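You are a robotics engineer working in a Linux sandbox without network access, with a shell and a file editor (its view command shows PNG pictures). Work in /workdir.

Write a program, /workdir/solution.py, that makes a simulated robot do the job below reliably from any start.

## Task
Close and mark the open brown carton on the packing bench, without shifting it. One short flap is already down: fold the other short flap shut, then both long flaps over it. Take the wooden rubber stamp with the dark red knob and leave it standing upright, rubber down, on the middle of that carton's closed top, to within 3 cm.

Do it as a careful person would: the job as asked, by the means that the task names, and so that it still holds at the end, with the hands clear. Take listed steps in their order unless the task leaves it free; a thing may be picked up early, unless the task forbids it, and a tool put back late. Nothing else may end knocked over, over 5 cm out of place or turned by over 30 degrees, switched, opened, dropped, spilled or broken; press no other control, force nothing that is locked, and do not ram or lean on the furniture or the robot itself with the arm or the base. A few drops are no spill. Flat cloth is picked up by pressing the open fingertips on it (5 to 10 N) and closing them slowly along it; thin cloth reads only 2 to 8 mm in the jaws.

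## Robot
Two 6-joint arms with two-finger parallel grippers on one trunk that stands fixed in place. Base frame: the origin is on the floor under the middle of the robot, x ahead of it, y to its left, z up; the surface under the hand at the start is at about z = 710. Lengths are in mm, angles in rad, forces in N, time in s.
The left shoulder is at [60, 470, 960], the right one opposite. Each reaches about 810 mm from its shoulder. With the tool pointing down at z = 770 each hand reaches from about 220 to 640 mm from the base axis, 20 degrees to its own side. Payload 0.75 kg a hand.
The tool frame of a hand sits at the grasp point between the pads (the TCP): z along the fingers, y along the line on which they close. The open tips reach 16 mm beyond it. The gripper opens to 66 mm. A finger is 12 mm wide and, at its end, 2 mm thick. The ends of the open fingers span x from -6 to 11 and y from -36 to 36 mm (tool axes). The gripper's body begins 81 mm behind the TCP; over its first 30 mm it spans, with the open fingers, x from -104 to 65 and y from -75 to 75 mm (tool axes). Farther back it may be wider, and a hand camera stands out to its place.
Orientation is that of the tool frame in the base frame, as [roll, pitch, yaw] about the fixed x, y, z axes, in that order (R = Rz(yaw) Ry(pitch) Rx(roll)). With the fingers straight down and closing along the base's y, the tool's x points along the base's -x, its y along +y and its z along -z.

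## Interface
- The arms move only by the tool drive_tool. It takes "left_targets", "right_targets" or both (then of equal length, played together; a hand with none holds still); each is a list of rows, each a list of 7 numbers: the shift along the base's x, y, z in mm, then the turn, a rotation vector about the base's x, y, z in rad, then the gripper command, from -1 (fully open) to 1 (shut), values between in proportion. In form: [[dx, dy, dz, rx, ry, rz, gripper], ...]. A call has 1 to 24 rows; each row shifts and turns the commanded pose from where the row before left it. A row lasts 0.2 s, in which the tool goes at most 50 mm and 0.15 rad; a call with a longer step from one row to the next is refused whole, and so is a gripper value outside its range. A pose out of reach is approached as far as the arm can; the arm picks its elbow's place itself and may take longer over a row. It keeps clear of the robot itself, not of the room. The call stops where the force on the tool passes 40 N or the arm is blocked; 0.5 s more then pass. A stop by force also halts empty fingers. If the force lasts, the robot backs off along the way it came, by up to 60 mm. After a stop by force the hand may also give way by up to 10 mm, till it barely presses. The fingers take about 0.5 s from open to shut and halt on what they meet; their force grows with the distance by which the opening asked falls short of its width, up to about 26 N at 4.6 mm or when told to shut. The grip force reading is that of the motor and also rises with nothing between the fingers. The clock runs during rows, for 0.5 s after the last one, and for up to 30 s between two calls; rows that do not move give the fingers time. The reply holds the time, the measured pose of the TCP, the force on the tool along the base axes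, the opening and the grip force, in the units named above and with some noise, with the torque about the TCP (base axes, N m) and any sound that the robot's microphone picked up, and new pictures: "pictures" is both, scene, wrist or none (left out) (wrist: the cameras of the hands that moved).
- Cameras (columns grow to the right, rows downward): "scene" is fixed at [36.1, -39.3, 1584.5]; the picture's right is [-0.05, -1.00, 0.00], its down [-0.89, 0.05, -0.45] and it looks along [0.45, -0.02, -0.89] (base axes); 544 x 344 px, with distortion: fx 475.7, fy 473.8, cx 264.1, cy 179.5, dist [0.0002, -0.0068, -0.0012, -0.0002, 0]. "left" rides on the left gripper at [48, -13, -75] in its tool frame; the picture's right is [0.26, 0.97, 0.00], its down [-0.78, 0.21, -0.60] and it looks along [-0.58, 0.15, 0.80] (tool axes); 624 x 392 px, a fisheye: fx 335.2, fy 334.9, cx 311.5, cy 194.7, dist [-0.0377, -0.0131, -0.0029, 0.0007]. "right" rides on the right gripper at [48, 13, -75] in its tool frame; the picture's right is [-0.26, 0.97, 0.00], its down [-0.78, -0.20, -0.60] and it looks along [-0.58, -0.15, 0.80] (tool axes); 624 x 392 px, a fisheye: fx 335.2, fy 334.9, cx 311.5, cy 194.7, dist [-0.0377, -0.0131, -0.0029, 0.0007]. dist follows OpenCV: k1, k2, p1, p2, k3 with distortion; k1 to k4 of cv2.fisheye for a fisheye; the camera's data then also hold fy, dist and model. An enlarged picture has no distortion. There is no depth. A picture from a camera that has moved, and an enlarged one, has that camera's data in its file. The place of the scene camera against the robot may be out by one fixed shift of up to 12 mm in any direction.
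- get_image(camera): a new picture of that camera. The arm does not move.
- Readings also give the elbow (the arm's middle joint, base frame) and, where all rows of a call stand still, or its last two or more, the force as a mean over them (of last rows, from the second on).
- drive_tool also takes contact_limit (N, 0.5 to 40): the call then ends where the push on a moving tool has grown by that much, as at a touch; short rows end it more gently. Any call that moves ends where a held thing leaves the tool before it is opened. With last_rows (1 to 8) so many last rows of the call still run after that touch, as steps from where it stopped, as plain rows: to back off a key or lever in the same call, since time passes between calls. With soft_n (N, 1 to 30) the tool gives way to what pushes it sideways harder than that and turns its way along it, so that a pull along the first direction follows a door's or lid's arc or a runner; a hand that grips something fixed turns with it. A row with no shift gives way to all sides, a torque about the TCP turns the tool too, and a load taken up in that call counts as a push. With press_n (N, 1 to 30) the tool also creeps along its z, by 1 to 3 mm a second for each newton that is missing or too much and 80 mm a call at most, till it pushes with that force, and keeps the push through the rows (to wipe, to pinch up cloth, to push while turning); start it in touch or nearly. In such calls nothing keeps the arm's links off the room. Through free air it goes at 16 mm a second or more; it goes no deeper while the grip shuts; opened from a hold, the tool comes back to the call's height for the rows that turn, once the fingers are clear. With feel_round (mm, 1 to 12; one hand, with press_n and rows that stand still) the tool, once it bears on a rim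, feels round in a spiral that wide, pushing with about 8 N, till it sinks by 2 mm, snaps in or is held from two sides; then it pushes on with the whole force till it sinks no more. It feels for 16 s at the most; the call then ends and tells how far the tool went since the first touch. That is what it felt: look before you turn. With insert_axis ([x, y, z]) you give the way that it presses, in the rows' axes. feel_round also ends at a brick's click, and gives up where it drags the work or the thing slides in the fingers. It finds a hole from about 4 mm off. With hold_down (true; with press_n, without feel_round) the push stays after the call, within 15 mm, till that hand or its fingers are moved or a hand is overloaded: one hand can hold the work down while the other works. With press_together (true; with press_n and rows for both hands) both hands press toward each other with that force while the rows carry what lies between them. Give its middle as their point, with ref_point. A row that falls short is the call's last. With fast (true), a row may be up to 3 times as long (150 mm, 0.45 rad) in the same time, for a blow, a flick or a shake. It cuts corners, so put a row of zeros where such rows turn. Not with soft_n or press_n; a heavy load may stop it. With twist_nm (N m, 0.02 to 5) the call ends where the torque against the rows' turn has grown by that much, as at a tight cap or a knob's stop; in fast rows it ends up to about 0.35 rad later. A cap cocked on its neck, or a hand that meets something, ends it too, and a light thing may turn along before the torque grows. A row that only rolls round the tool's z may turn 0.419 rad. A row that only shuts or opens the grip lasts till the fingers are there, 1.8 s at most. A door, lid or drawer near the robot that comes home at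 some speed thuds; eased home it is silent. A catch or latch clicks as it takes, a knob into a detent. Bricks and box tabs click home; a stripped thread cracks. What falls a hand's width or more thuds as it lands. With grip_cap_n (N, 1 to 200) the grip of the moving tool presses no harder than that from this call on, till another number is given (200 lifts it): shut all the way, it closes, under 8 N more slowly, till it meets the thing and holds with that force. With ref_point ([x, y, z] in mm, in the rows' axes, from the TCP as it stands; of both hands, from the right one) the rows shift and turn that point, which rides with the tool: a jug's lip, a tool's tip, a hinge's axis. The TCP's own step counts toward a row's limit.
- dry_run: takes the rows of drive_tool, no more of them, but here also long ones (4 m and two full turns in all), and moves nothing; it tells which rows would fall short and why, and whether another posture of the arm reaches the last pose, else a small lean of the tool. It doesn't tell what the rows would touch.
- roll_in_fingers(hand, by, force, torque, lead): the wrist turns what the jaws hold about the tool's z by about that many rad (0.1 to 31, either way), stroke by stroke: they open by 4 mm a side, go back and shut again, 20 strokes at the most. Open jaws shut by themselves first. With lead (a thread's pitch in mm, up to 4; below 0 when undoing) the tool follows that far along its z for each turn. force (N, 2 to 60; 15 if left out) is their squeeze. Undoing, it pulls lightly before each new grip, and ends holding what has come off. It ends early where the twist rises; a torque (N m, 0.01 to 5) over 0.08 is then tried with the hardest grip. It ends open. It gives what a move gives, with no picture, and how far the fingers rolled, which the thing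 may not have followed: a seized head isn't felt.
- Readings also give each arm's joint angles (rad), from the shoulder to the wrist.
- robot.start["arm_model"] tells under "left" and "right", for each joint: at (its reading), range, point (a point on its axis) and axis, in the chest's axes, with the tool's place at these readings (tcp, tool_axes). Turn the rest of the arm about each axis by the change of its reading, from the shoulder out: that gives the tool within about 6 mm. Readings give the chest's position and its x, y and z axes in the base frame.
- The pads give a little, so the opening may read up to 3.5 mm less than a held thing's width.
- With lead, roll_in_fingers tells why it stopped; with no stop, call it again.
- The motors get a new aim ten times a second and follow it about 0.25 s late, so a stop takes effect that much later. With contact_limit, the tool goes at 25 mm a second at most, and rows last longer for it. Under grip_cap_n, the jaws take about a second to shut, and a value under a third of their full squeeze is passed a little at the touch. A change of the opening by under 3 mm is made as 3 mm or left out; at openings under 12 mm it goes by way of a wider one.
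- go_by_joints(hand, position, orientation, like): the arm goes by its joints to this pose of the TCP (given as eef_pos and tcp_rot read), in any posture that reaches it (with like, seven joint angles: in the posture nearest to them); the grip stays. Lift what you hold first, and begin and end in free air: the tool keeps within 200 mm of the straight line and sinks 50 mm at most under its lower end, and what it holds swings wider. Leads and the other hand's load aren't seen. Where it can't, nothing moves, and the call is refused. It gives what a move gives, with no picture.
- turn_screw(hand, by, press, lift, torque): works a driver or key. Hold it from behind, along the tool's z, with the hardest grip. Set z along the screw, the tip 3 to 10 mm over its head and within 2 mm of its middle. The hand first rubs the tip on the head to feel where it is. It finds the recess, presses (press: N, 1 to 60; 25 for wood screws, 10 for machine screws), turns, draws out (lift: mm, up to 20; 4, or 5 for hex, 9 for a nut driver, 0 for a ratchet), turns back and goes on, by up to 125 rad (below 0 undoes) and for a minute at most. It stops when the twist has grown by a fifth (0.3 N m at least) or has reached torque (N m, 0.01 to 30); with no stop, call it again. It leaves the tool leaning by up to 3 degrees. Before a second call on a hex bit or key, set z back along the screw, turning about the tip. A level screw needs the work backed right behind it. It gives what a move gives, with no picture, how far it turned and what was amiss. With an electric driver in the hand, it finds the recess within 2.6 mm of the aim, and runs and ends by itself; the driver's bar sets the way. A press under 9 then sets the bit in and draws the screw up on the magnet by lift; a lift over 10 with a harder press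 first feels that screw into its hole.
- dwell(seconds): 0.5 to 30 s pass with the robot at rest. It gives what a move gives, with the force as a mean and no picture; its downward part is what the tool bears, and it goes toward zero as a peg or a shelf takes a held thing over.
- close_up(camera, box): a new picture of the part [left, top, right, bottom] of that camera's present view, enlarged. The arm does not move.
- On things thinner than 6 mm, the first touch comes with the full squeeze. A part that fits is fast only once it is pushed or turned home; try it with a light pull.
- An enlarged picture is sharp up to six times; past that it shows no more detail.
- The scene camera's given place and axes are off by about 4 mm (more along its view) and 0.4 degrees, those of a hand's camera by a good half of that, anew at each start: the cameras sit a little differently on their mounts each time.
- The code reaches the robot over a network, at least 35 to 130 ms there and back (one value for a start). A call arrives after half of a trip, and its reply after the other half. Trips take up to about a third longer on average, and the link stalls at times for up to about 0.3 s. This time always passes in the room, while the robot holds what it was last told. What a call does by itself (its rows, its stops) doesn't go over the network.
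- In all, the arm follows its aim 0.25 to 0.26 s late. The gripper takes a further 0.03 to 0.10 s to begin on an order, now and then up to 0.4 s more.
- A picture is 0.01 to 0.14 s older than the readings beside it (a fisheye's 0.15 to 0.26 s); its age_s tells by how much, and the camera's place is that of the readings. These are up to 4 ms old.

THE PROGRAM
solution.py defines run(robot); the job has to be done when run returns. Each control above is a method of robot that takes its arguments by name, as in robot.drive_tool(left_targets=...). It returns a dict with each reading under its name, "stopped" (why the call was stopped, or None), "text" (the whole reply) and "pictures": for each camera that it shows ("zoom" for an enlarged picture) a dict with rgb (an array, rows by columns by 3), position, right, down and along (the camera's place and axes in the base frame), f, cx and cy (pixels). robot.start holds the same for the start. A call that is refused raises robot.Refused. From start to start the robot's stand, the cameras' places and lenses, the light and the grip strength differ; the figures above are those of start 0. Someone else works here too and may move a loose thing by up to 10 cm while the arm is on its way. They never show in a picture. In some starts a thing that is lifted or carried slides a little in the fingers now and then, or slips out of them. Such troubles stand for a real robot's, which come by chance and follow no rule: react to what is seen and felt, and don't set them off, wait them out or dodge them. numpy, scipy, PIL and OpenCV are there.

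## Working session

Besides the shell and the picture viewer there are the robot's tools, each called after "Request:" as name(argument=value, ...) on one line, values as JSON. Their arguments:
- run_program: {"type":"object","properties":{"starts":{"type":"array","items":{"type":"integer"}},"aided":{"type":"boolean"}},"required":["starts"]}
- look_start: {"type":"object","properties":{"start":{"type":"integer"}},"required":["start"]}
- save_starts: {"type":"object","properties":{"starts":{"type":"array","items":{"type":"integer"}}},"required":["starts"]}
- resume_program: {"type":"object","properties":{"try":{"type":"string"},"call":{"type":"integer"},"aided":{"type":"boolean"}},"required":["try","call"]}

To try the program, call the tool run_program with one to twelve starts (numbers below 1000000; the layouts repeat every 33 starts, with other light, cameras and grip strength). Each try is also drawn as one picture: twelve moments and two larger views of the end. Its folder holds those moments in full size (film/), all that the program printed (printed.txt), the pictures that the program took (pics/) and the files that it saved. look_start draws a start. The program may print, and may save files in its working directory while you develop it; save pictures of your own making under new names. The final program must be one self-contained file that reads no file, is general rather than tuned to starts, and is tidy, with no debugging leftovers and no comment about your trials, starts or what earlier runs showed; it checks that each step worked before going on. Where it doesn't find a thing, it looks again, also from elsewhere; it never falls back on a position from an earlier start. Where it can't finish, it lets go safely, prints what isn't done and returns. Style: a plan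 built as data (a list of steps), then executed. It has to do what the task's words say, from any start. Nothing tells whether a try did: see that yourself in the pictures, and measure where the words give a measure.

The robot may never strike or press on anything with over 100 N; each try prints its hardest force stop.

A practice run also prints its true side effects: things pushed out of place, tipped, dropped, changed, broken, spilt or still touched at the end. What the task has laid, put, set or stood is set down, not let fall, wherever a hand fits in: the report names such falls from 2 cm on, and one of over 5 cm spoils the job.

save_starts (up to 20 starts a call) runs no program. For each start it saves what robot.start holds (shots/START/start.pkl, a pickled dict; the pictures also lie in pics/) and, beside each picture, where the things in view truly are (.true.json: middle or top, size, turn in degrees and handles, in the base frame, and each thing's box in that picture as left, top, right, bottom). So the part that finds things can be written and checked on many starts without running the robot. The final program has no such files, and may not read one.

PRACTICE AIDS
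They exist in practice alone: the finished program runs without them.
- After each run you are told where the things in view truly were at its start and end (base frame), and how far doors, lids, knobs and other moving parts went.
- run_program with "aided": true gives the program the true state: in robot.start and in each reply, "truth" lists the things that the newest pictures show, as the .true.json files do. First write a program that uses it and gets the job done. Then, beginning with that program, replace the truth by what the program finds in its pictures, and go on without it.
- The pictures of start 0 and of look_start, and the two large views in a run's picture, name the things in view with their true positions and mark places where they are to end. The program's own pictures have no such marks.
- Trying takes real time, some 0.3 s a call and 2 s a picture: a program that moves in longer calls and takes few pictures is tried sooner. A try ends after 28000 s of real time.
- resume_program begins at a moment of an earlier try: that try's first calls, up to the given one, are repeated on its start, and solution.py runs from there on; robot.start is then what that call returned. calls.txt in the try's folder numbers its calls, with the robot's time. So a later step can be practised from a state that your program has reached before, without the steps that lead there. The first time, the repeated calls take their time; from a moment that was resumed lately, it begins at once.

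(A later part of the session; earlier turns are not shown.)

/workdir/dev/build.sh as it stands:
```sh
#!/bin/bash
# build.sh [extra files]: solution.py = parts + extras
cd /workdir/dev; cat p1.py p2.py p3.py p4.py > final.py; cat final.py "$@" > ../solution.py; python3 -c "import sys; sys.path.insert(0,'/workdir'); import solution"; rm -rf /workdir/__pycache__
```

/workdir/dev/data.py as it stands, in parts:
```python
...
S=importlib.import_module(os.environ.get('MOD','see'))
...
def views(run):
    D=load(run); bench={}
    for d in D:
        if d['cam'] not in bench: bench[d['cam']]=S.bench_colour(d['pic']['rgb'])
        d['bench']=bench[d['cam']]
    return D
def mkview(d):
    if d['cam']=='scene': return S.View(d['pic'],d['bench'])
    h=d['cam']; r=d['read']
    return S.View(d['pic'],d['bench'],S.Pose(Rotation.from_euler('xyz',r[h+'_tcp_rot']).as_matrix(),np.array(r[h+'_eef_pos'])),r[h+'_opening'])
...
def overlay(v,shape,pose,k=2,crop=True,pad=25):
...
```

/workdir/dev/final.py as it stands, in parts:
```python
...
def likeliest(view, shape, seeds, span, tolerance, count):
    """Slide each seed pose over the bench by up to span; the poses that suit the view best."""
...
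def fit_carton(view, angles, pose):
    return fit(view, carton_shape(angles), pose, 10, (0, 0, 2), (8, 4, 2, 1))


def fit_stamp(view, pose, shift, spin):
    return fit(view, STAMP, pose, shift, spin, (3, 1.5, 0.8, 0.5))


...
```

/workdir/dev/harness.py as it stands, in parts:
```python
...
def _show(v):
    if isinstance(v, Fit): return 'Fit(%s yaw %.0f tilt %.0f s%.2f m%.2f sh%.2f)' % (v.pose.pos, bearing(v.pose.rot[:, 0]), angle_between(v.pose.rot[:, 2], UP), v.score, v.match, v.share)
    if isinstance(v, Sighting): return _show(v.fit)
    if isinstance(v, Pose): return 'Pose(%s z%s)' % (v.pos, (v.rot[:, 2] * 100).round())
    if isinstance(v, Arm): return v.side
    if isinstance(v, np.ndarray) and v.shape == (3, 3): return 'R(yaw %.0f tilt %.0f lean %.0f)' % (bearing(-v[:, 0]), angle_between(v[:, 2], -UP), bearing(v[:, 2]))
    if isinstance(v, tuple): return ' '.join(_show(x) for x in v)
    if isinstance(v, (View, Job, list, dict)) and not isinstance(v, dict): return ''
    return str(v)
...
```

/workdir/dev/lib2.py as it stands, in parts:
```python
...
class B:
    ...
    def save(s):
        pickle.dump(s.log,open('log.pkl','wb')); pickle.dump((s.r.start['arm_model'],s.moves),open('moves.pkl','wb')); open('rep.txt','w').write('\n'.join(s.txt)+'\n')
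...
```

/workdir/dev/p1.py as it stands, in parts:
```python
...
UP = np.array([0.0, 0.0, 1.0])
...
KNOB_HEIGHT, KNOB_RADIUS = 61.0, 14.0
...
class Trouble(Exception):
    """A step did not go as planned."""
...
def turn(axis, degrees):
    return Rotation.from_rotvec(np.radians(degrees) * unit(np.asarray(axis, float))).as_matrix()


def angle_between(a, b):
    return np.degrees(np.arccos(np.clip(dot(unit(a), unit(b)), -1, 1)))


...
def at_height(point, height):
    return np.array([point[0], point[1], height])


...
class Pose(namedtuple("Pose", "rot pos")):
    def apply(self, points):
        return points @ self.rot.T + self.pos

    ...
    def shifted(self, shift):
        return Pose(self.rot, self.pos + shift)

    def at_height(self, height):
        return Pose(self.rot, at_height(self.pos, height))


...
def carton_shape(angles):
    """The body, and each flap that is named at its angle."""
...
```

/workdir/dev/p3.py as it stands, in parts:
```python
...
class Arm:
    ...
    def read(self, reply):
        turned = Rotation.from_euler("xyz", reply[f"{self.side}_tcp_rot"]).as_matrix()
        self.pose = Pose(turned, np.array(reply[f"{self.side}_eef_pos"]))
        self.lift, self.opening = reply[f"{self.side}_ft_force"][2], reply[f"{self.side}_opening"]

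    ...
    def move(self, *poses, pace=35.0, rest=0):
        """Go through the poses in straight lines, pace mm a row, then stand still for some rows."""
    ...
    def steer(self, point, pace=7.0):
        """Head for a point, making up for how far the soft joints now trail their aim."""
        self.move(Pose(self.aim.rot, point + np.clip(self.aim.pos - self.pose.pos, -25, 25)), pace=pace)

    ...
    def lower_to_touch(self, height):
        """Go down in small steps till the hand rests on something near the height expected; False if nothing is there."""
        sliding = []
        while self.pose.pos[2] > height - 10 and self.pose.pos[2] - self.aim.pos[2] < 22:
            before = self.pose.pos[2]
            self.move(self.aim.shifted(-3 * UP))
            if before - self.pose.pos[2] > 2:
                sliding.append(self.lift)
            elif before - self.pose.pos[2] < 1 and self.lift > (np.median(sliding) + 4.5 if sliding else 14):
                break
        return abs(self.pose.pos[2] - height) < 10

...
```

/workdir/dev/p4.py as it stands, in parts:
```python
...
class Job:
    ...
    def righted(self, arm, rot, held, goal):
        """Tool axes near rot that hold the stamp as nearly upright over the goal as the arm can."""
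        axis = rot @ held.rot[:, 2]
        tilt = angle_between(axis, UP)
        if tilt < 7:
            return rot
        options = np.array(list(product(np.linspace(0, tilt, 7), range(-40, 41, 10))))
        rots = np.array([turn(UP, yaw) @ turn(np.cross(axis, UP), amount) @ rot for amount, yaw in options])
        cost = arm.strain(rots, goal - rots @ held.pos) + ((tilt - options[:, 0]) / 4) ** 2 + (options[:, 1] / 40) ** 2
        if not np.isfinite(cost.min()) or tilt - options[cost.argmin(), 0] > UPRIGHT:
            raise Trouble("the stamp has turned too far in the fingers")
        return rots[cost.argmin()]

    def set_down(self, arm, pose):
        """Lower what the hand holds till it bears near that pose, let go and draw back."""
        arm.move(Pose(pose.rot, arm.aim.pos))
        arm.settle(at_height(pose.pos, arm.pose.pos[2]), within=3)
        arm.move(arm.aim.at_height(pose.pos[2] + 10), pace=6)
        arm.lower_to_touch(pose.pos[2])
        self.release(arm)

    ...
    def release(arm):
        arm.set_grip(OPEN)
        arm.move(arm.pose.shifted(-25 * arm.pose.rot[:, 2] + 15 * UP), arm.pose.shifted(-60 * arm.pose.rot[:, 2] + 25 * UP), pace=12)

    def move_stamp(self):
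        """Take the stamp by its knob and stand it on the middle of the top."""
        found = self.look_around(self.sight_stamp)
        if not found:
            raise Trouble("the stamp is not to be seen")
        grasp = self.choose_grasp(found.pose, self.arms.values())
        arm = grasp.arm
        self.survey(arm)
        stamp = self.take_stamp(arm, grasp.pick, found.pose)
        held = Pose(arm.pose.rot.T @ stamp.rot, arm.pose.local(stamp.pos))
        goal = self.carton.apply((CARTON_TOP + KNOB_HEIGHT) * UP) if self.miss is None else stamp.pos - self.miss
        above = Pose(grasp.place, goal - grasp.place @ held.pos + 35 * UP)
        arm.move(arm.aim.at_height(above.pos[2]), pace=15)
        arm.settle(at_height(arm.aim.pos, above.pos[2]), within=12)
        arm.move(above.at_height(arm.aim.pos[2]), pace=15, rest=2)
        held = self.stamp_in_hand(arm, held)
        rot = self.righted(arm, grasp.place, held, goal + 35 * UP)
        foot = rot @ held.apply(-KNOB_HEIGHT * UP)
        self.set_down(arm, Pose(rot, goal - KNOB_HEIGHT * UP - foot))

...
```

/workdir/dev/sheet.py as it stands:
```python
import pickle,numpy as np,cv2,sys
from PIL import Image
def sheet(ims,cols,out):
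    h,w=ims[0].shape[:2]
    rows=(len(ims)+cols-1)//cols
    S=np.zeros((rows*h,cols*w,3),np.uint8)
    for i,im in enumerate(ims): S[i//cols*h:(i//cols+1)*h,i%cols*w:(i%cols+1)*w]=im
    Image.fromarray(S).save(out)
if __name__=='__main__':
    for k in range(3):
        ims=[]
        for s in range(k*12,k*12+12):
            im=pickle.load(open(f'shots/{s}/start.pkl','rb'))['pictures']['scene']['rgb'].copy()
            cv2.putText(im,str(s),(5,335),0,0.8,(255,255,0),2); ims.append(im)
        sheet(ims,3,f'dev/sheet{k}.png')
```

```bash
cd /workdir && grep -n -v "flap_misfit" runs/008_start1/rep.txt | tail -75 | cut -c1-220; cat dev/data.py
```

```text
166:read_flaps   -> {'short a': -90.0, 'short b': -90.0, 'long a': -90.0, 'long b': -90.0}
167:stamp_miss   -> None
168:survey  left -> None
169:#105 l 8 t124 [ 249.2 376.8 1034. ] F [ 7.1 -4.4 -0.3] op 66.0 j [ 0. 86. 25.]  b-90 f-90 l-90 r-90 C[421.0, 100.0]/-90 S[364.0, -148.0, 761.0]/-90/0
170:fit_stamp -> Fit([ 354.4 -146.1 781.3] yaw 0 tilt 1 s1.04 m0.74 sh1.00)
171:fit_stamp -> Fit([ 354.4 -146.1 781.4] yaw -180 tilt 1 s1.04 m0.74 sh1.00)
172:fit_stamp -> Fit([ 354.4 -146.1 781.3] yaw 0 tilt 1 s1.04 m0.74 sh1.00)
173:fit_stamp -> Fit([ 354.4 -146.1 781.3] yaw 0 tilt 1 s1.04 m0.74 sh1.00)
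174:sight_stamp  scene -> Fit([ 354.4 -146.1 781.3] yaw 0 tilt 1 s1.04 m0.74 sh1.00)
175:choose_grasp  Pose([ 354.4 -146.1 781.3] z[ -1. -2. 100.]) dict_values([<<run_path>.Arm object at 0x7f30cf6257f0>, <<run_path>.Arm object at 0x7f30e0df0690>]) -> left R(yaw -50 tilt 36 lean -50) R(yaw -60 tilt 36 lea
176:fit_carton -> Fit([412.8 105. 719. ] yaw 0 tilt 0 s0.78 m0.78 sh0.94)
177:sight_carton  scene -> Fit([412.8 105. 719. ] yaw 0 tilt 0 s0.78 m0.78 sh0.94)
178:#110 l 10 t128 [287.4 203.6 988.8] F [-6.7 9.5 -1.6] op 66.0 j [-1. 53. 5.]  b-90 f-90 l-90 r-90 C[421.0, 100.0]/-90 S[364.0, -148.0, 761.0]/-90/0
179:fit_carton -> Fit([426.2 89.1 708.1] yaw -1 tilt 0 s0.68 m0.81 sh0.94)
180:sight_carton  left -> Fit([426.2 89.1 708.1] yaw -1 tilt 0 s0.68 m0.81 sh0.94)
185:read_flaps   -> {'short a': -90.0, 'short b': -90.0, 'long a': -90.0, 'long b': -90.0}
186:stamp_miss   -> None
187:survey  left -> None
188:#113 l 18 t133 [286.2 -67. 851.2] F [ 1.1 -4.4 6.9] op 66.0 j [-28. 26. 43.]  b-90 f-90 l-90 r-90 C[421.0, 100.0]/-90 S[364.0, -148.0, 761.0]/-90/0
189:fit_stamp -> Fit([ 362.6 -164.5 784.6] yaw -1 tilt 2 s0.83 m0.46 sh1.00)
190:fit_stamp -> Fit([ 361.3 -164.7 786.1] yaw -2 tilt 1 s0.83 m0.46 sh1.00)
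191:#115 l 9 t136 [ 343. -142.6 813. ] F [-10.5 23.9 3.3] op 66.0 j [-17. 37. 28.]  b-90 f-90 l-90 r-90 C[421.0, 100.0]/-90 S[364.0, -148.0, 761.0]/-90/0
192:#116 l 2 t137 [ 345.2 -145.4 820.9] F [-11.2 26.5 3.7] op 66.0 j [-16. 38. 27.]  b-90 f-90 l-90 r-90 C[421.0, 100.0]/-90 S[364.0, -148.0, 761.0]/-90/0
193:#117 l 1 t138 [ 345.5 -145.6 821.5] F [-11.3 25.4 2.8] op 66.0 j [-16. 39. 27.]  b-90 f-90 l-90 r-90 C[421.0, 100.0]/-90 S[364.0, -148.0, 761.0]/-90/0
194:fit_stamp -> Fit([ 359.6 -158.4 786.1] yaw -2 tilt 1 s1.01 m0.58 sh0.77)
195:#119 l 4 t139 [ 359.7 -157.7 786.5] F [-13.2 29.4 4.8] op 66.0 j [-15. 40. 25.]  b-90 f-90 l-90 r-90 C[421.0, 100.0]/-90 S[364.0, -148.0, 761.0]/-90/0
196:#120 l 1 t140 [ 359.9 -158. 786.5] F [-12.4 29.6 4.4] op 66.0 j [-15. 40. 25.]  b-90 f-90 l-90 r-90 C[421.0, 100.0]/-90 S[364.0, -148.0, 761.0]/-90/0
197:fit_stamp -> Fit([ 361.4 -158. 786.7] yaw -5 tilt 2 s0.99 m0.53 sh0.89)
198:#122 l 1 t141 [ 360.7 -157.5 786.5] F [-8.5 19.3 4. ] op 66.0 j [-15. 40. 25.]  b-90 f-90 l-90 r-90 C[421.0, 100.0]/-90 S[364.0, -148.0, 761.0]/-90/0
199:#123 l 4 t143 [ 361.6 -157.7 787.4] F [ 1.9 -5.6 3.6] op 23.5 j [-15. 40. 25.]  b-90 f-90 l-90 r-90 C[421.0, 100.0]/-90 S[362.0, -149.0, 762.0]/-92/1
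200:take_stamp  left R(yaw -50 tilt 36 lean -50) Pose([ 354.4 -146.1 781.3] z[ -1. -2. 100.]) -> Pose([ 361.4 -158. 786.7] z[ -1. -3. 100.])
201:#124 l 10 t145 [ 362.8 -156.6 923.3] F [-8.3 18.5 -5. ] op 23.5 j [-11. 62. 19.]  b-90 f-90 l-90 r-90 C[421.0, 100.0]/-90 S[363.0, -150.0, 898.0]/-92/1
202:#125 l 3 t146 [ 363.4 -159.3 948.9] F [-6.1 12.1 -0.3] op 23.5 j [-10. 68. 18.]  b-90 f-90 l-90 r-90 C[421.0, 100.0]/-90 S[363.0, -152.0, 924.0]/-92/2
203:#126 l 20 t151 [420.4 89.7 936. ] F [ 7.9 -8.3 -3.8] op 23.5 j [ 20. 34. -31.]  b-90 f-90 l-90 r-90 C[421.0, 100.0]/-90 S[419.0, 96.0, 913.0]/-102/2
204:fit_stamp -> Fit([414.5 91.1 934.3] yaw -14 tilt 5 s0.93 m0.56 sh0.75)
205:fit_stamp -> Fit([414.5 90.9 934.1] yaw -13 tilt 8 s0.94 m0.56 sh0.75)
206:fit_stamp -> Fit([414.4 91.1 934.7] yaw -14 tilt 3 s0.94 m0.56 sh0.74)
207:stamp_in_hand  left Pose([ 0.3 -0.3 0.7] z[-59. -3. -81.]) -> Pose([ 4.3 -4.5 -0.7] z[-50. -8. -86.])
208:righted  left R(yaw -60 tilt 36 lean -60) Pose([ 4.3 -4.5 -0.7] z[-50. -8. -86.]) [426.2 89.1 938.1] -> R(yaw -47 tilt 30 lean -58)
209:#128 l 2 t153 [421.7 93.5 948.3] F [-9.3 9.8 -4. ] op 23.5 j [ 12. 41. -12.]  b-90 f-90 l-90 r-90 C[421.0, 100.0]/-90 S[417.0, 99.0, 926.0]/-92/6
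210:#129 l 2 t154 [429.2 87.5 953.1] F [-13. 10.6 -3.4] op 23.5 j [ 12. 42. -12.]  b-90 f-90 l-90 r-90 C[421.0, 100.0]/-90 S[425.0, 93.0, 930.0]/-92/6
211:#130 l 1 t155 [432.5 88.6 949. ] F [-8.7 7.9 1.4] op 23.5 j [ 12. 42. -13.]  b-90 f-90 l-90 r-90 C[421.0, 100.0]/-90 S[428.0, 95.0, 926.0]/-92/6
212:#131 l 6 t156 [434.3 87.4 917.3] F [ 1.5 -2.1 6.4] op 23.5 j [ 14. 36. -16.]  b-90 f-90 l-90 r-90 C[421.0, 100.0]/-90 S[430.0, 93.0, 895.0]/-92/6
213:#132 l 1 t157 [434.4 87.5 915.1] F [ 1.9 -2.3 6.8] op 23.5 j [ 14. 36. -16.]  b-90 f-90 l-90 r-90 C[421.0, 100.0]/-90 S[430.0, 94.0, 893.0]/-92/6
214:#133 l 1 t158 [435.2 87.1 911.9] F [ 1. -1.1 4.3] op 23.5 j [ 14. 35. -16.]  b-90 f-90 l-90 r-90 C[421.0, 100.0]/-90 S[431.0, 93.0, 889.0]/-92/6
215:#134 l 1 t159 [435.6 87.1 908.8] F [ 1.7 -3.4 5.9] op 23.5 j [ 15. 35. -16.]  b-90 f-90 l-90 r-90 C[421.0, 100.0]/-90 S[431.0, 93.0, 886.0]/-92/6
216:#135 l 1 t160 [436.1 87. 906. ] F [ 1.5 -3.2 6.1] op 23.5 j [ 15. 34. -17.]  b-90 f-90 l-90 r-90 C[421.0, 100.0]/-90 S[431.0, 93.0, 883.0]/-92/6
217:#136 l 1 t160 [436.4 86.6 904.9] F [ 1.6 -2.6 8. ] op 23.5 j [ 15. 34. -17.]  b-90 f-90 l-90 r-90 C[421.0, 100.0]/-90 S[432.0, 93.0, 882.0]/-92/6
218:#137 l 1 t161 [436.9 85.9 904.3] F [ 6.8 -7.5 10.6] op 23.5 j [ 16. 33. -17.]  b-90 f-90 l-90 r-90 C[421.0, 100.0]/-90 S[432.0, 92.0, 882.0]/-92/6
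219:lower_to_touch left 904.2749616872824 -> True
220:#138 l 4 t164 [437.2 85.7 904.5] F [ 1.9 -1.8 1.6] op 66.0 j [ 16. 33. -17.]  b-90 f-90 l-90 r-90 C[421.0, 100.0]/-90 S[428.0, 92.0, 881.0]/-91/0
221:#139 l 8 t166 [417.7 111.5 966.6] F [ 13. -12.4 -1.2] op 66.0 j [ 15. 42. -16.]  b-90 f-90 l-90 r-90 C[421.0, 100.0]/-90 S[428.0, 92.0, 881.0]/-91/0
222:set_down  left Pose([432.4 88.9 904.3] z[ 27. -43. -86.]) -> None
223:#140 l 10 t168 [ 251.8 377.3 1032.3] F [10.4 -4.8 4.4] op 66.0 j [ 1. 86. 25.]  b-90 f-90 l-90 r-90 C[421.0, 100.0]/-90 S[428.0, 92.0, 881.0]/-91/0
224:fit_carton -> Fit([413. 105.2 719.9] yaw 0 tilt 0 s0.77 m0.78 sh0.94)
225:sight_carton  scene -> Fit([413. 105.2 719.9] yaw 0 tilt 0 s0.77 m0.78 sh0.94)
226:#143 l 10 t172 [286.2 205.2 985.8] F [-6.4 9.8 -2.4] op 66.0 j [-1. 52. 5.]  b-90 f-90 l-90 r-90 C[421.0, 100.0]/-90 S[428.0, 92.0, 881.0]/-91/0
227:fit_carton -> Fit([426. 88.3 708.8] yaw -1 tilt 0 s0.65 m0.79 sh0.94)
228:sight_carton  left -> Fit([426. 88.3 708.8] yaw -1 tilt 0 s0.65 m0.79 sh0.94)
233:read_flaps   -> {'short a': -90.0, 'short b': -90.0, 'long a': -90.0, 'long b': -90.0}
234:fit_stamp -> Fit([420.6 97.6 914.2] yaw -3 tilt 1 s0.88 m0.46 sh1.00)
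235:fit_stamp -> Fit([420.7 97.6 914.2] yaw 177 tilt 1 s0.88 m0.46 sh1.00)
236:fit_stamp -> Fit([420.7 97.6 914.4] yaw -3 tilt 1 s0.88 m0.46 sh1.00)
237:fit_stamp -> Fit([419.3 96.9 900.6] yaw 26 tilt 10 s0.75 m0.46 sh1.00)
238:fit_stamp -> Fit([423.9 83.3 908. ] yaw -2 tilt 1 s0.90 m0.56 sh1.00)
239:fit_stamp -> Fit([421.9 81.2 908.1] yaw 177 tilt 1 s0.90 m0.56 sh1.00)
240:fit_stamp -> Fit([420.7 79.6 908.3] yaw 176 tilt 1 s0.90 m0.56 sh1.00)
241:fit_stamp -> Fit([425.5 84.4 908.7] yaw -1 tilt 1 s0.90 m0.56 sh1.00)
242:fit_stamp -> Fit([439.8 75.2 849.4] yaw -140 tilt 127 s0.62 m0.29 sh1.00)
243:fit_stamp -> Fit([441.4 64.5 853.5] yaw -129 tilt 106 s0.52 m0.23 sh1.00)
244:fit_stamp -> Fit([439. 66.7 864. ] yaw -36 tilt 71 s0.70 m0.38 sh1.00)
245:fit_stamp -> Fit([449.4 66.3 862. ] yaw 33 tilt 117 s0.42 m0.19 sh1.00)
246:stamp_miss   -> [ 6.7 -8.1 0. ]
247:survey  left -> None
248:#146 l 8 t176 [ 247.2 377.8 1030.1] F [10.2 -5.4 3.8] op 66.0 j [ 0. 85. 25.]  b-90 f-90 l-90 r-90 C[421.0, 100.0]/-90 S[428.0, 92.0, 881.0]/-91/0
import pickle,glob,numpy as np,cv2,sys
sys.path.insert(0,'/workdir/dev')
from sheet import sheet
from PIL import Image
np.set_printoptions(precision=1,suppress=True,linewidth=200)
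def load(run):
    L=pickle.load(open(f'/workdir/runs/{run}/log.pkl','rb')); out=[]; prev=None
    for e in L:
        for k,p in e['pics'].items():
            cam=k
            if k=='zoom': cam=prev
            else: prev=k
            out.append(dict(cam=cam,zoom=k=='zoom',pic=p,tag=e['tag'],truth=e['truth'],read=e['read']))
    return out
STARTS=[3,4,5,6,7,8,9,10,11,17,20,30]
def fit_to(im,w=416,h=262):
    s=min(w/im.shape[1],h/im.shape[0]); im=cv2.resize(im,None,fx=s,fy=s,interpolation=cv2.INTER_AREA)
    c=np.zeros((h,w,3),'u1'); c[:im.shape[0],:im.shape[1]]=im[:h,:w]; return c
import importlib,os
S=importlib.import_module(os.environ.get('MOD','see'))
from scipy.spatial.transform import Rotation
def views(run):
    D=load(run); bench={}
    for d in D:
        if d['cam'] not in bench: bench[d['cam']]=S.bench_colour(d['pic']['rgb'])
        d['bench']=bench[d['cam']]
    return D
def mkview(d):
    if d['cam']=='scene': return S.View(d['pic'],d['bench'])
    h=d['cam']; r=d['read']
    return S.View(d['pic'],d['bench'],S.Pose(Rotation.from_euler('xyz',r[h+'_tcp_rot']).as_matrix(),np.array(r[h+'_eef_pos'])),r[h+'_opening'])
def true_carton(d):
    t=d['truth']; c=t['packing carton']
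    return S.Pose(S.turn(S.UP,c['yaw']+90),np.array([c['centre'][0],c['centre'][1],710.])),{n:t[f'packing carton {n} flap']['now'] for n in S.FLAPS}
def true_stamp(d):
    c=d['truth']['rubber stamp']
    return S.Pose(S.turn(S.UP,c['yaw']+90),np.array(c['centre'])+(S.KNOB_HEIGHT-37.5)*S.UP)
def overlay(v,shape,pose,k=2,crop=True,pad=25):
    im=v.picture['rgb'].copy(); im=(255*(im/255.)**0.7).astype('u1'); im[v.unhidden==0,2]=120
    im=cv2.resize(im,None,fx=k,fy=k,interpolation=cv2.INTER_CUBIC)
    o=S.Outline(v,shape,pose); px=(v.project(pose.apply(o.points))+0.5)*k-0.5
    for p,c in zip(px,o.coloured): cv2.circle(im,(int(p[0]*16),int(p[1]*16)),14,(0,255,255) if c else (0,255,0),-1,cv2.LINE_AA,4)
    if crop and len(px):
        a=np.maximum(px.min(0)-pad*k,0).astype(int); b=(px.max(0)+pad*k).astype(int); im=im[a[1]:b[1],a[0]:b[0]]
    return im
```

```bash
cd /workdir && for s in 0 1 2; do echo == $s; grep -B7 "^lower_to_touch" runs/008_start$s/rep.txt | cut -c1-125 | sed 's/op .* j \[[^]]*\]//' | head -26; done
```

```text
== 0
#20 r 2 t26 [415.6 -51.8 873.4] F [-10.4 -15.1 0.8]   b4 f6 l-90 r-66 C[420.0, 0.0]/-90 S[364.0, -248
#21 r 2 t27 [415. -48.1 864.8] F [-11.4 -13.7 1.8]   b4 f6 l-90 r-79 C[420.0, 0.0]/-90 S[364.0, -248.
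#22 r 1 t28 [416.1 -46.5 864.1] F [-3.7 -5.2 4.5]   b4 f6 l-90 r-81 C[420.0, 0.0]/-90 S[364.0, -248.0
#23 r 1 t28 [416.1 -45.6 861.8] F [-1.2 -2.9 4.7]   b4 f6 l-90 r-84 C[420.0, 0.0]/-90 S[364.0, -248.0
#24 r 1 t29 [416.9 -44.5 859.9] F [1.2 2.2 6.3]   b4 f6 l-90 r-87 C[420.0, 0.0]/-90 S[364.0, -248.0, 
#25 r 1 t30 [416.9 -44.4 858. ] F [2.9 2.4 6.5]   b4 f6 l-90 r-90 C[420.0, 0.0]/-90 S[364.0, -248.0, 
#26 r 1 t31 [417.1 -44.3 857.7] F [ 3.2 4. 12.4]   b4 f6 l-90 r-90 C[420.0, 0.0]/-90 S[364.0, -248.0,
lower_to_touch right 856.0052311229267 -> True
--
#46 r 2 t56 [394.7 -25.4 878.7] F [-12.2 -13.4 1. ]   b4 f-66 l-90 r-90 C[420.0, 0.0]/-90 S[364.0, -248
#47 r 2 t57 [399.6 -25.4 870.7] F [-11.9 -14.4 0.9]   b4 f-78 l-90 r-90 C[420.0, 0.0]/-90 S[364.0, -248
#48 r 1 t58 [400.6 -24.3 868.8] F [-5.8 -8.1 2.8]   b4 f-81 l-90 r-90 C[420.0, 0.0]/-90 S[364.0, -248.0
#49 r 1 t58 [401.4 -23.2 868.6] F [1.7 3. 5.4]   b4 f-82 l-90 r-90 C[420.0, 0.0]/-90 S[364.0, -248.0, 7
#50 r 1 t59 [401.9 -23.1 866.6] F [0.8 1.8 6.3]   b4 f-86 l-90 r-90 C[420.0, 0.0]/-90 S[364.0, -248.0, 
#51 r 1 t60 [401.9 -23. 864.1] F [2. 3.9 7.3]   b4 f-90 l-90 r-90 C[420.0, 0.0]/-90 S[364.0, -248.0, 76
#52 r 1 t61 [402.1 -22.8 863.8] F [ 4.5 6.7 13.5]   b4 f-90 l-90 r-90 C[420.0, 0.0]/-90 S[364.0, -248.0
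lower_to_touch right 861.4072107836247 -> True
--
#79 r 1 t93 [434.8 -28.4 867.7] F [5.5 5.5 4.3]   b-87 f-90 l-90 r-90 C[420.0, 0.0]/-90 S[364.0, -248
#80 r 1 t93 [434.9 -28.6 866.3] F [5.3 5. 4.1]   b-89 f-90 l-90 r-90 C[420.0, 0.0]/-90 S[364.0, -248.
#81 r 1 t94 [435.3 -28. 866.5] F [2.2 3. 5.3]   b-89 f-90 l-90 r-90 C[420.0, 0.0]/-90 S[364.0, -248.0
#82 r 1 t95 [435.9 -27.4 865.5] F [2.4 2. 5.8]   b-90 f-90 l-90 r-90 C[420.0, 0.0]/-90 S[364.0, -248.
#83 r 1 t96 [436.1 -27.1 865.3] F [1.6 0.4 8.6]   b-90 f-90 l-90 r-90 C[420.0, 0.0]/-90 S[364.0, -248
#84 r 1 t97 [436.4 -26.9 865. ] F [ 1.9 1.6 11.5]   b-90 f-90 l-90 r-90 C[421.0, 1.0]/-90 S[364.0, -2
#85 r 1 t98 [436.8 -26.5 864.8] F [ 1.4 -0.3 14.6]   b-90 f-90 l-90 r-90 C[421.0, 1.0]/-90 S[364.0, -
lower_to_touch right 859.6864914865881 -> True
== 1
#27 r 2 t34 [419.7 46.9 863.2] F [-15. -22.6 0.4]   b4 f6 l-90 r-72 C[420.0, 100.0]/-90 S[364.0, -148.
#28 r 1 t35 [421. 48.4 862.7] F [-3.4 -5.8 4.3]   b4 f6 l-90 r-74 C[420.0, 100.0]/-90 S[364.0, -148.0,
#29 r 1 t36 [421. 48.6 859.5] F [-5.7 -8.3 3.4]   b4 f6 l-90 r-80 C[420.0, 100.0]/-90 S[364.0, -148.0,
#30 r 1 t36 [421.7 49.4 857.2] F [-2.7 -4.9 4.7]   b4 f6 l-90 r-85 C[420.0, 100.0]/-90 S[364.0, -148.0
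#31 r 1 t37 [422.2 50.1 855.7] F [2.6 3.6 6.3]   b4 f6 l-90 r-88 C[420.0, 100.0]/-90 S[364.0, -148.0, 
#32 r 1 t38 [422.2 50. 853.8] F [12.4 15.2 11. ]   b4 f6 l-90 r-90 C[420.0, 100.0]/-90 S[364.0, -148.0
#33 r 1 t39 [422.5 50.4 853.8] F [10.7 13.3 13.9]   b4 f6 l-90 r-90 C[420.0, 100.0]/-90 S[364.0, -148.
lower_to_touch right 853.2792911570841 -> True
--
#58 l 2 t71 [390.8 112.6 882.9] F [-12.8 12.7 0.5]   b4 f-55 l-90 r-90 C[420.0, 100.0]/-90 S[364.0, -14
#59 l 2 t72 [398.9 112.5 874.6] F [-13.3 12.8 0.4]   b4 f-71 l-90 r-90 C[420.0, 100.0]/-90 S[364.0, -14
#60 l 2 t73 [402.3 111.9 867.3] F [-9.7 8.2 1.8]   b4 f-81 l-90 r-90 C[420.0, 100.0]/-90 S[364.0, -148.
#61 l 1 t74 [403.9 111.6 865. ] F [-4.5 3.5 3.8]   b4 f-84 l-90 r-90 C[420.0, 100.0]/-90 S[364.0, -148.
#62 l 1 t74 [405.1 110.6 864. ] F [ 2. -3.5 5.4]   b4 f-86 l-90 r-90 C[420.0, 100.0]/-90 S[364.0, -148.
#63 l 1 t75 [405.3 110.6 861.5] F [ 1.8 -3.4 5.3]   b4 f-89 l-90 r-90 C[420.0, 100.0]/-90 S[364.0, -148
#64 l 1 t76 [405.6 110.6 860.6] F [ 2.8 -1.7 10.3]   b4 f-90 l-90 r-90 C[420.0, 100.0]/-90 S[364.0, -14
lower_to_touch left 857.3069476170685 -> True
--
#91 l 1 t107 [434.7 114.2 864.2] F [ 6.6 -4.3 2.9]   b-88 f-90 l-90 r-90 C[420.0, 100.0]/-90 S[364.0,
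#92 l 1 t108 [434.3 113.7 863.5] F [ 5.2 -3.1 5.7]   b-89 f-90 l-90 r-90 C[420.0, 100.0]/-90 S[364.0,
#93 l 1 t108 [435.4 113.1 863.2] F [ 2.8 -2.4 6.4]   b-90 f-90 l-90 r-90 C[420.0, 100.0]/-90 S[364.0,
#94 l 1 t109 [435.7 112.7 862.7] F [ 3. -2. 9.7]   b-90 f-90 l-90 r-90 C[420.0, 100.0]/-90 S[364.0, -
#95 l 1 t110 [435.8 112.4 862.5] F [-0.7 0.9 10.6]   b-90 f-90 l-90 r-90 C[420.0, 100.0]/-90 S[364.0,
#96 l 1 t111 [436.3 111.9 862.3] F [-3.8 4.1 13.8]   b-90 f-90 l-90 r-90 C[421.0, 100.0]/-90 S[364.0,
#97 l 1 t112 [436.9 111.2 862.1] F [ 4.5 -1.5 18.8]   b-90 f-90 l-90 r-90 C[421.0, 99.0]/-90 S[364.0,
lower_to_touch left 856.8435352639424 -> True
== 2
#27 r 2 t33 [422.2 9.5 853.7] F [-14. -19.6 0.4]   b4 f6 l-90 r-87 C[420.0, 50.0]/-90 S[364.0, -198.0,
#28 r 1 t34 [422.7 10. 852.2] F [-11.7 -15.3 1.2]   b4 f6 l-90 r-90 C[420.0, 50.0]/-90 S[364.0, -198.0
#29 r 1 t34 [423.8 11.2 852.3] F [-3.1 -5.3 4.4]   b4 f6 l-90 r-90 C[420.0, 50.0]/-90 S[364.0, -198.0,
#30 r 1 t35 [424.6 12.4 852.1] F [2.5 1.5 6.9]   b4 f6 l-90 r-90 C[420.0, 50.0]/-90 S[364.0, -198.0, 7
#31 r 1 t36 [425. 12.9 851.9] F [-0.3 -0.9 8. ]   b4 f6 l-90 r-90 C[420.0, 50.0]/-90 S[364.0, -198.0, 
#32 r 1 t37 [425.4 13.7 851.7] F [ 3.8 4.5 11.7]   b4 f6 l-90 r-90 C[420.0, 50.0]/-90 S[364.0, -198.0,
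#33 r 1 t37 [425.8 14.1 851.5] F [ 7.1 8. 16.6]   b4 f6 l-90 r-90 C[420.0, 51.0]/-90 S[364.0, -198.0, 
lower_to_touch right 844.9077868655997 -> True
--
#60 l 2 t70 [407.5 80. 866.9] F [-13.7 13.6 0.2]   b4 f-82 l-90 r-90 C[421.0, 51.0]/-90 S[364.0, -198.0
#61 l 1 t71 [408.6 79.3 865.5] F [-8.4 7.2 2.5]   b4 f-83 l-90 r-90 C[421.0, 51.0]/-90 S[364.0, -198.0,
#62 l 1 t72 [409.8 78.3 863.6] F [-2.3 0.4 4.2]   b4 f-86 l-90 r-90 C[421.0, 51.0]/-90 S[364.0, -198.0,
#63 l 1 t73 [410.5 77.5 862.1] F [ 1.9 -1.7 5.5]   b4 f-89 l-90 r-90 C[421.0, 51.0]/-90 S[364.0, -198.0
#64 l 1 t73 [411.2 76.8 861.3] F [ 2.6 -2.7 7.9]   b4 f-90 l-90 r-90 C[421.0, 51.0]/-90 S[364.0, -198.0
#65 l 1 t74 [411.4 76.7 860.9] F [ 6.4 -6.7 13.7]   b4 f-90 l-90 r-90 C[421.0, 51.0]/-90 S[364.0, -198.
#66 l 1 t75 [411.6 76.6 860.9] F [ 6.7 -7.8 16.6]   b4 f-90 l-90 r-90 C[421.0, 50.0]/-90 S[364.0, -198.
lower_to_touch left 856.9857402570191 -> True
--
#91 l 1 t104 [443.1 82.3 866.8] F [ 6.4 -5.2 3.7]   b-81 f-90 l-90 r-90 C[421.0, 50.0]/-90 S[364.0, -
#92 l 1 t105 [443.1 81.5 866. ] F [ 6.7 -5. 3.8]   b-81 f-90 l-90 r-90 C[421.0, 50.0]/-90 S[364.0, -1
#93 l 1 t106 [443.3 81.2 865.7] F [ 4.6 -2.2 5.1]   b-82 f-90 l-90 r-90 C[421.0, 50.0]/-90 S[364.0, -
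#94 l 1 t106 [443.6 80.7 865.1] F [ 2.7 -3.3 6.2]   b-83 f-90 l-90 r-90 C[421.0, 50.0]/-90 S[364.0, -
#95 l 1 t107 [443.6 81. 862. ] F [ 1.6 -0.2 4.6]   b-88 f-90 l-90 r-90 C[421.0, 50.0]/-90 S[364.0, -1
#96 l 1 t108 [443.8 80.5 860.7] F [ 3.5 -3.1 7.6]   b-90 f-90 l-90 r-90 C[421.0, 50.0]/-90 S[364.0, -
#97 l 1 t109 [444.2 80. 860.6] F [ 3.4 -1.3 9.3]   b-90 f-90 l-90 r-90 C[421.0, 50.0]/-90 S[364.0, -1
lower_to_touch left 856.6684881322705 -> True
```

```bash
cd /workdir/dev && cat t12.py; cat show.py; grep -h "^choose_" ../runs/008_start*/rep.txt | sed 's/dict_values(.*>\])//' | cut -c1-200
```

```text
import pickle,time,numpy as np,final as S
np.set_printoptions(precision=1,suppress=True)
class R: start=pickle.load(open('../shots/0/start.pkl','rb'))
j=S.Job(R)
def sh(v): return 'R(yaw %.0f tilt %.0f lean %.0f)' % (S.bearing(-v[:, 0]), S.angle_between(v[:, 2], -S.UP), S.bearing(v[:, 2]))
for y in(0,50,100):
    j.carton=S.Pose(np.eye(3),np.array([420,y,710.])); j.angles={**dict.fromkeys(S.FLAPS,5.),'short b':-90.}
    for n in('short a','long a','long b'):
        t=time.time(); a,r=j.choose_push(n); j.folds[n]=1; a2,r2=j.choose_push(n); j.folds[n]=0; print(y,n,a.side,sh(r),'| wide',a2.side,sh(r2),'%.1fs'%(time.time()-t)); j.angles[n]=-90.; j.surveyor=a
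    t=time.time(); g=j.choose_grasp(S.Pose(np.eye(3),np.array([364,y-248,785.])),j.arms.values()); print(g.arm.side,sh(g.pick),sh(g.place),'%.1fs'%(time.time()-t))
    for pos in([380,y-150,724],[300,y-100,724],[420,y,858]):
        out=[]
        for yaw in range(0,360,45):
            try: g=j.choose_grasp(S.Pose(S.turn(S.UP,yaw)@S.STAMP_RESTS[1][0],np.array(pos,float)),j.arms.values()); out.append('%s %.0f/%.0f'%(g.arm.side[0],S.angle_between(g.pick[:,2],-S.UP),S.angle_between(g.place[:,2],-S.UP)))
            except S.Trouble: out.append('none')
        print('  lying',pos,out)
import sys; sys.path.insert(0,'/workdir/dev')
from sheet import *
import glob
# show.py run pattern cols [from to]
f=sorted(glob.glob(f'/workdir/runs/{sys.argv[1]}/pics/{sys.argv[2]}.png'))
if len(sys.argv)>4: f=f[int(sys.argv[4]):int(sys.argv[5])]
ims=[]
for x in f:
    im=np.array(Image.open(x).convert('RGB')); s=min(624/im.shape[1],392/im.shape[0]); im=cv2.resize(im,None,fx=s,fy=s,interpolation=cv2.INTER_AREA)
    c=np.zeros((392,624,3),'u1'); c[:im.shape[0],:im.shape[1]]=im[:392,:624]
    cv2.putText(c,x.split('/')[-1][:-4],(5,385),0,0.6,(255,255,0),2); ims.append(c)
sheet(ims,int(sys.argv[3]),'/workdir/dev/v.png'); print(len(f))
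choose_push  short a -> right R(yaw 90 tilt 10 lean 30)
choose_push  long a -> right R(yaw 30 tilt 10 lean 60)
choose_push  long b -> right R(yaw 124 tilt 30 lean 75)
choose_grasp  Pose([ 371.9 -259.6 778. ] z[ 2. -0. 100.])  -> right R(yaw 80 tilt 20 lean 80) R(yaw 60 tilt 20 lean 60)
choose_push  short a -> right R(yaw 91 tilt 20 lean 60)
choose_push  long a -> left R(yaw -31 tilt 0 lean 0)
choose_push  long b -> left R(yaw -122 tilt 20 lean -75)
choose_grasp  Pose([ 354.4 -146.1 781.3] z[ -1. -2. 100.])  -> left R(yaw -50 tilt 36 lean -50) R(yaw -60 tilt 36 lean -60)
choose_push  short a -> right R(yaw 90 tilt 15 lean 60)
choose_push  long a -> left R(yaw -30 tilt 5 lean -90)
choose_push  long b -> left R(yaw -122 tilt 25 lean -75)
choose_grasp  Pose([ 367. -191.8 780.9] z[ -0. 0. 100.])  -> right R(yaw 110 tilt 36 lean 110) R(yaw 60 tilt 36 lean 60)
```

```bash
cd /workdir/dev && cat > t13.py <<'E'
import os; os.environ['MOD']='final'
from data import *
ims=[]
for s in (0,1,2):
    D=views(f'008_start{s}')
    d=[d for d in D if d['tag']=='stamp_in_hand'][0]
    v=mkview(d); t=d['truth']; c=t['packing carton']; st=t['rubber stamp']
    ang=dict.fromkeys(S.FLAPS,-90.); P=S.Pose(np.eye(3),np.array([c['centre'][0],c['centre'][1],710.]))
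    tcp=np.array(d['read'][d['cam']+'_eef_pos'])
    print(s,d['cam'],'true carton - true stamp',np.array(c['centre'][:2])-st['centre'][:2], 'knob z',st['centre'][2]+23.5)
    sf=S.fit_stamp(v,S.Pose(S.turn(S.UP,st['yaw']+90),tcp),4,6)
    for sh in ([0,0,0],[10,10,0],[-10,5,5]):
        g=S.likeliest(v,S.carton_shape(ang),[P.shifted(np.array(sh))],110,9,1)
        f=S.fit_carton(v,ang,g[0] if g else P.shifted(np.array(sh)))
        print('   ',len(g),f.pose.pos,'rel',f.pose.pos-sf.pose.pos,'s%.2f m%.2f sh%.2f'%f[2:], 'slant',S.angle_between(f.seen.rot[:,2],S.UP).round(1))
    ims.append(overlay(v,S.carton_shape(ang),f.seen,1,crop=False))
Image.fromarray(np.vstack([np.hstack(ims[:2]),np.hstack([ims[2],ims[2]*0])])).save('v.png')
E
python3 t13.py
```

```text
0 right true carton - true stamp [ 1. -1.] knob z 938.5
    1 [417.4  -3.4 712.6] rel [  -1.7   -3.3 -228.8] s0.80 m0.63 sh0.43 slant 2.2
    1 [417.4  -3.7 712.5] rel [  -1.7   -3.6 -228.9] s0.80 m0.63 sh0.43 slant 2.3
    1 [417.4  -3.7 712.5] rel [  -1.6   -3.7 -228.9] s0.80 m0.63 sh0.43 slant 2.3
1 left true carton - true stamp [2. 4.] knob z 936.5
    0 [410.3  97.2 710.8] rel [  -4.1    6.2 -223.6] s0.93 m0.64 sh0.31 slant 5.3
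    0 [411.   99.2 710.7] rel [  -3.4    8.2 -223.7] s0.94 m0.64 sh0.31 slant 5.4
    0 [411.5  99.6 710.7] rel [  -2.9    8.6 -223.7] s0.94 m0.64 sh0.31 slant 5.3
2 right true carton - true stamp [-8.  8.] knob z 938.5
    0 [422.9  58.7 696. ] rel [ -11.2    3.1 -232.2] s0.94 m0.65 sh0.28 slant 3.5
    0 [423.8  57.1 695.8] rel [ -10.3    1.5 -232.4] s0.94 m0.66 sh0.28 slant 2.9
    0 [423.7  55.5 697.2] rel [ -10.3   -0.  -231. ] s0.94 m0.65 sh0.28 slant 2.6
```

View /workdir/dev/v.png

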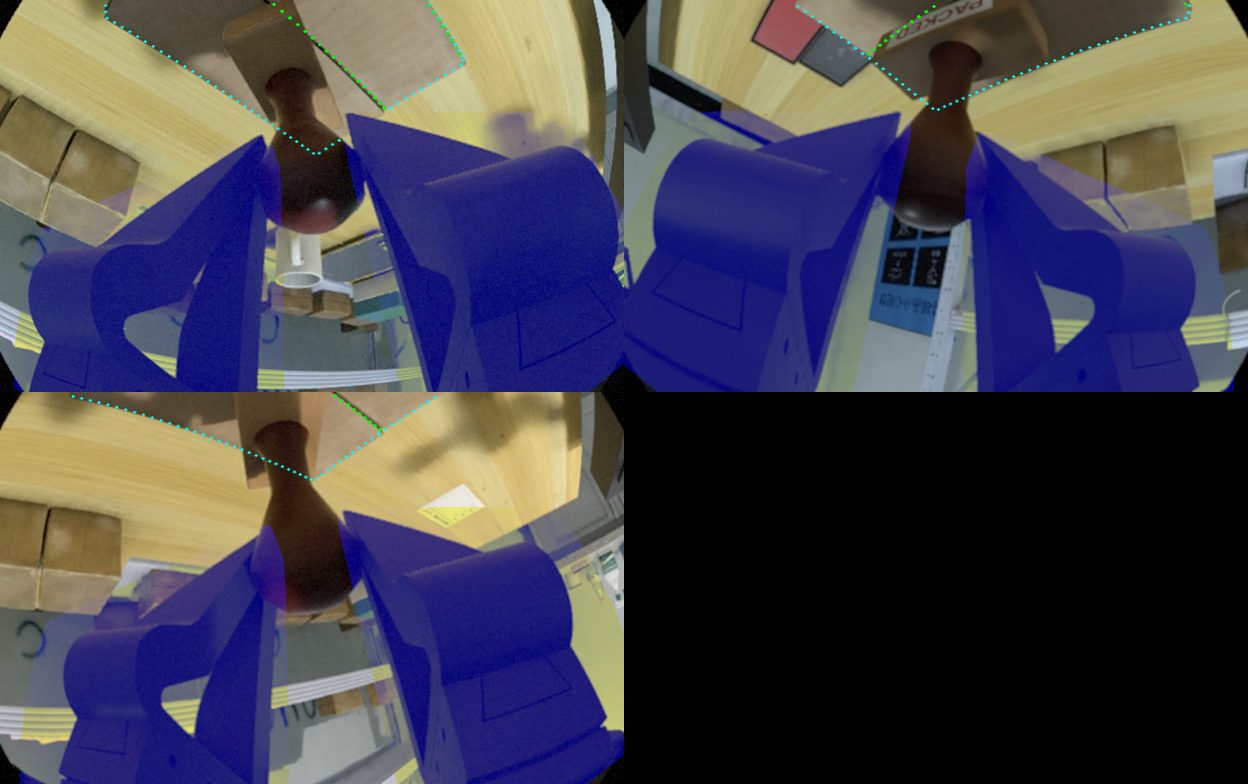

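```bash
cd /workdir/dev && python3 - <<'E'
import re
p=open('p3.py').read()
p=p.replace('''        sliding = []
        while''','''        friction = [5.5]
        while''').replace('''                sliding.append(self.lift)
            elif before - self.pose.pos[2] < 1 and self.lift > (np.median(sliding) + 4.5 if sliding else 14):''','''                friction.append(self.lift)
            elif before - self.pose.pos[2] < 1.2 and self.lift > np.median(friction) + 4:''')
open('p3.py','w').write(p)
p=open('p4.py').read()
p=p.replace('''        if tilt < 7:
            return rot''','''        if tilt < 12:
            return rot''')
p=p.replace('''        foot = rot @ held.apply(-KNOB_HEIGHT * UP)
        self.set_down(arm, Pose(rot, goal - KNOB_HEIGHT * UP - foot))''','''        self.set_down(arm, Pose(rot, goal - rot @ held.pos))''')
p=p.replace('''        arm.lower_to_touch(pose.pos[2])
        self.release(arm)''','''        if not arm.lower_to_touch(pose.pos[2]):
            raise Trouble("the stamp does not come to rest where it should")
        self.release(arm)''')
p=p.replace('''        arm.move(arm.aim.at_height(pose.pos[2] + 10), pace=6)
''','''        arm.move(arm.aim.at_height(pose.pos[2] + 14), pace=6)
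        arm.steer(at_height(pose.pos, arm.pose.pos[2] - 4))
''')
open('p4.py','w').write(p)
h=open('harness.py').read()
h=h.replace("if isinstance(v, (View, Job, list, dict)) and not isinstance(v, dict): return ''","if isinstance(v, (View, Job, list, type({}.values()))): return ''")
open('harness.py','w').write(h)
E
./build.sh harness.py
cat > summ.py <<'E'
import sys,re,glob,numpy as np
# summ.py RUNPREFIX: one line a start
for d in sorted(glob.glob(f'/workdir/runs/{sys.argv[1]}_start*'),key=lambda x:int(x.split('start')[-1])):
    try: L=open(d+'/rep.txt').read().split('\n')
    except Exception: print(d,'no rep'); continue
    mv=[l for l in L if l.startswith('#')]
    F=np.array([[float(x) for x in re.search(r'F \[([^]]*)\]',l).group(1).split()] for l in mv])
    g=[re.search(r'-> (\w+) R\(yaw (\S+) tilt (\d+)',l).groups() for l in L if l.startswith('choose_grasp') and '->' in l]
    touch=[]
    for i,l in enumerate(L):
        if l.startswith('lower_to_touch') and '->' in l:
            m=L[i-1]; z=float(re.search(r'\[([^]]*)\]',m).group(1).split()[2]); fz=float(re.search(r'F \[([^]]*)\]',m).group(1).split()[2])
            touch.append('%+.0f/%.0fN'%(z-float(l.split()[2]),fz))
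    C=re.findall(r'C\[([^]]*)\]',mv[-1]); St=re.findall(r'S\[([^]]*)\]/(\S+)/(\d+)',mv[-1])
    e=''
    if C and St: e=np.array(eval(St[0][0]))[:2]-np.array(eval(C[0])); e='err %s z%.0f tilt %s'%(e,eval(St[0][0])[2],St[0][2])
    ms=[l.split('->')[1] for l in L if l.startswith('stamp_miss')][-1:]
    print(d.split('start')[-1],'C',C,mv[-1].split()[3],'Fmax %.0f'%np.linalg.norm(F,axis=1).max(),g,touch,e,'miss',ms,[l[:90] for l in L if 'TROUBLE' in l][:3])
E
python3 summ.py 008
```

```text
0 C ['421.0, 1.0'] t161 Fmax 27 [('right', '80', '20')] ['+2/12N', '+2/14N', '+5/15N', '+3/12N'] err [3. 5.] z881 tilt 0 miss [' [4.7 4.9 0. ]'] []
1 C ['421.0, 100.0'] t176 Fmax 33 [('left', '-50', '36')] ['+1/14N', '+3/10N', '+5/19N', '+0/11N'] err [ 7. -8.] z881 tilt 0 miss [' [ 6.7 -8.1 0. ]'] []
2 C ['421.0, 50.0'] t178 Fmax 26 [('right', '110', '36')] ['+7/17N', '+4/17N', '+4/9N', '+1/10N'] err [12.  2.] z881 tilt 0 miss [' [13.5 0.2 0. ]'] []
```

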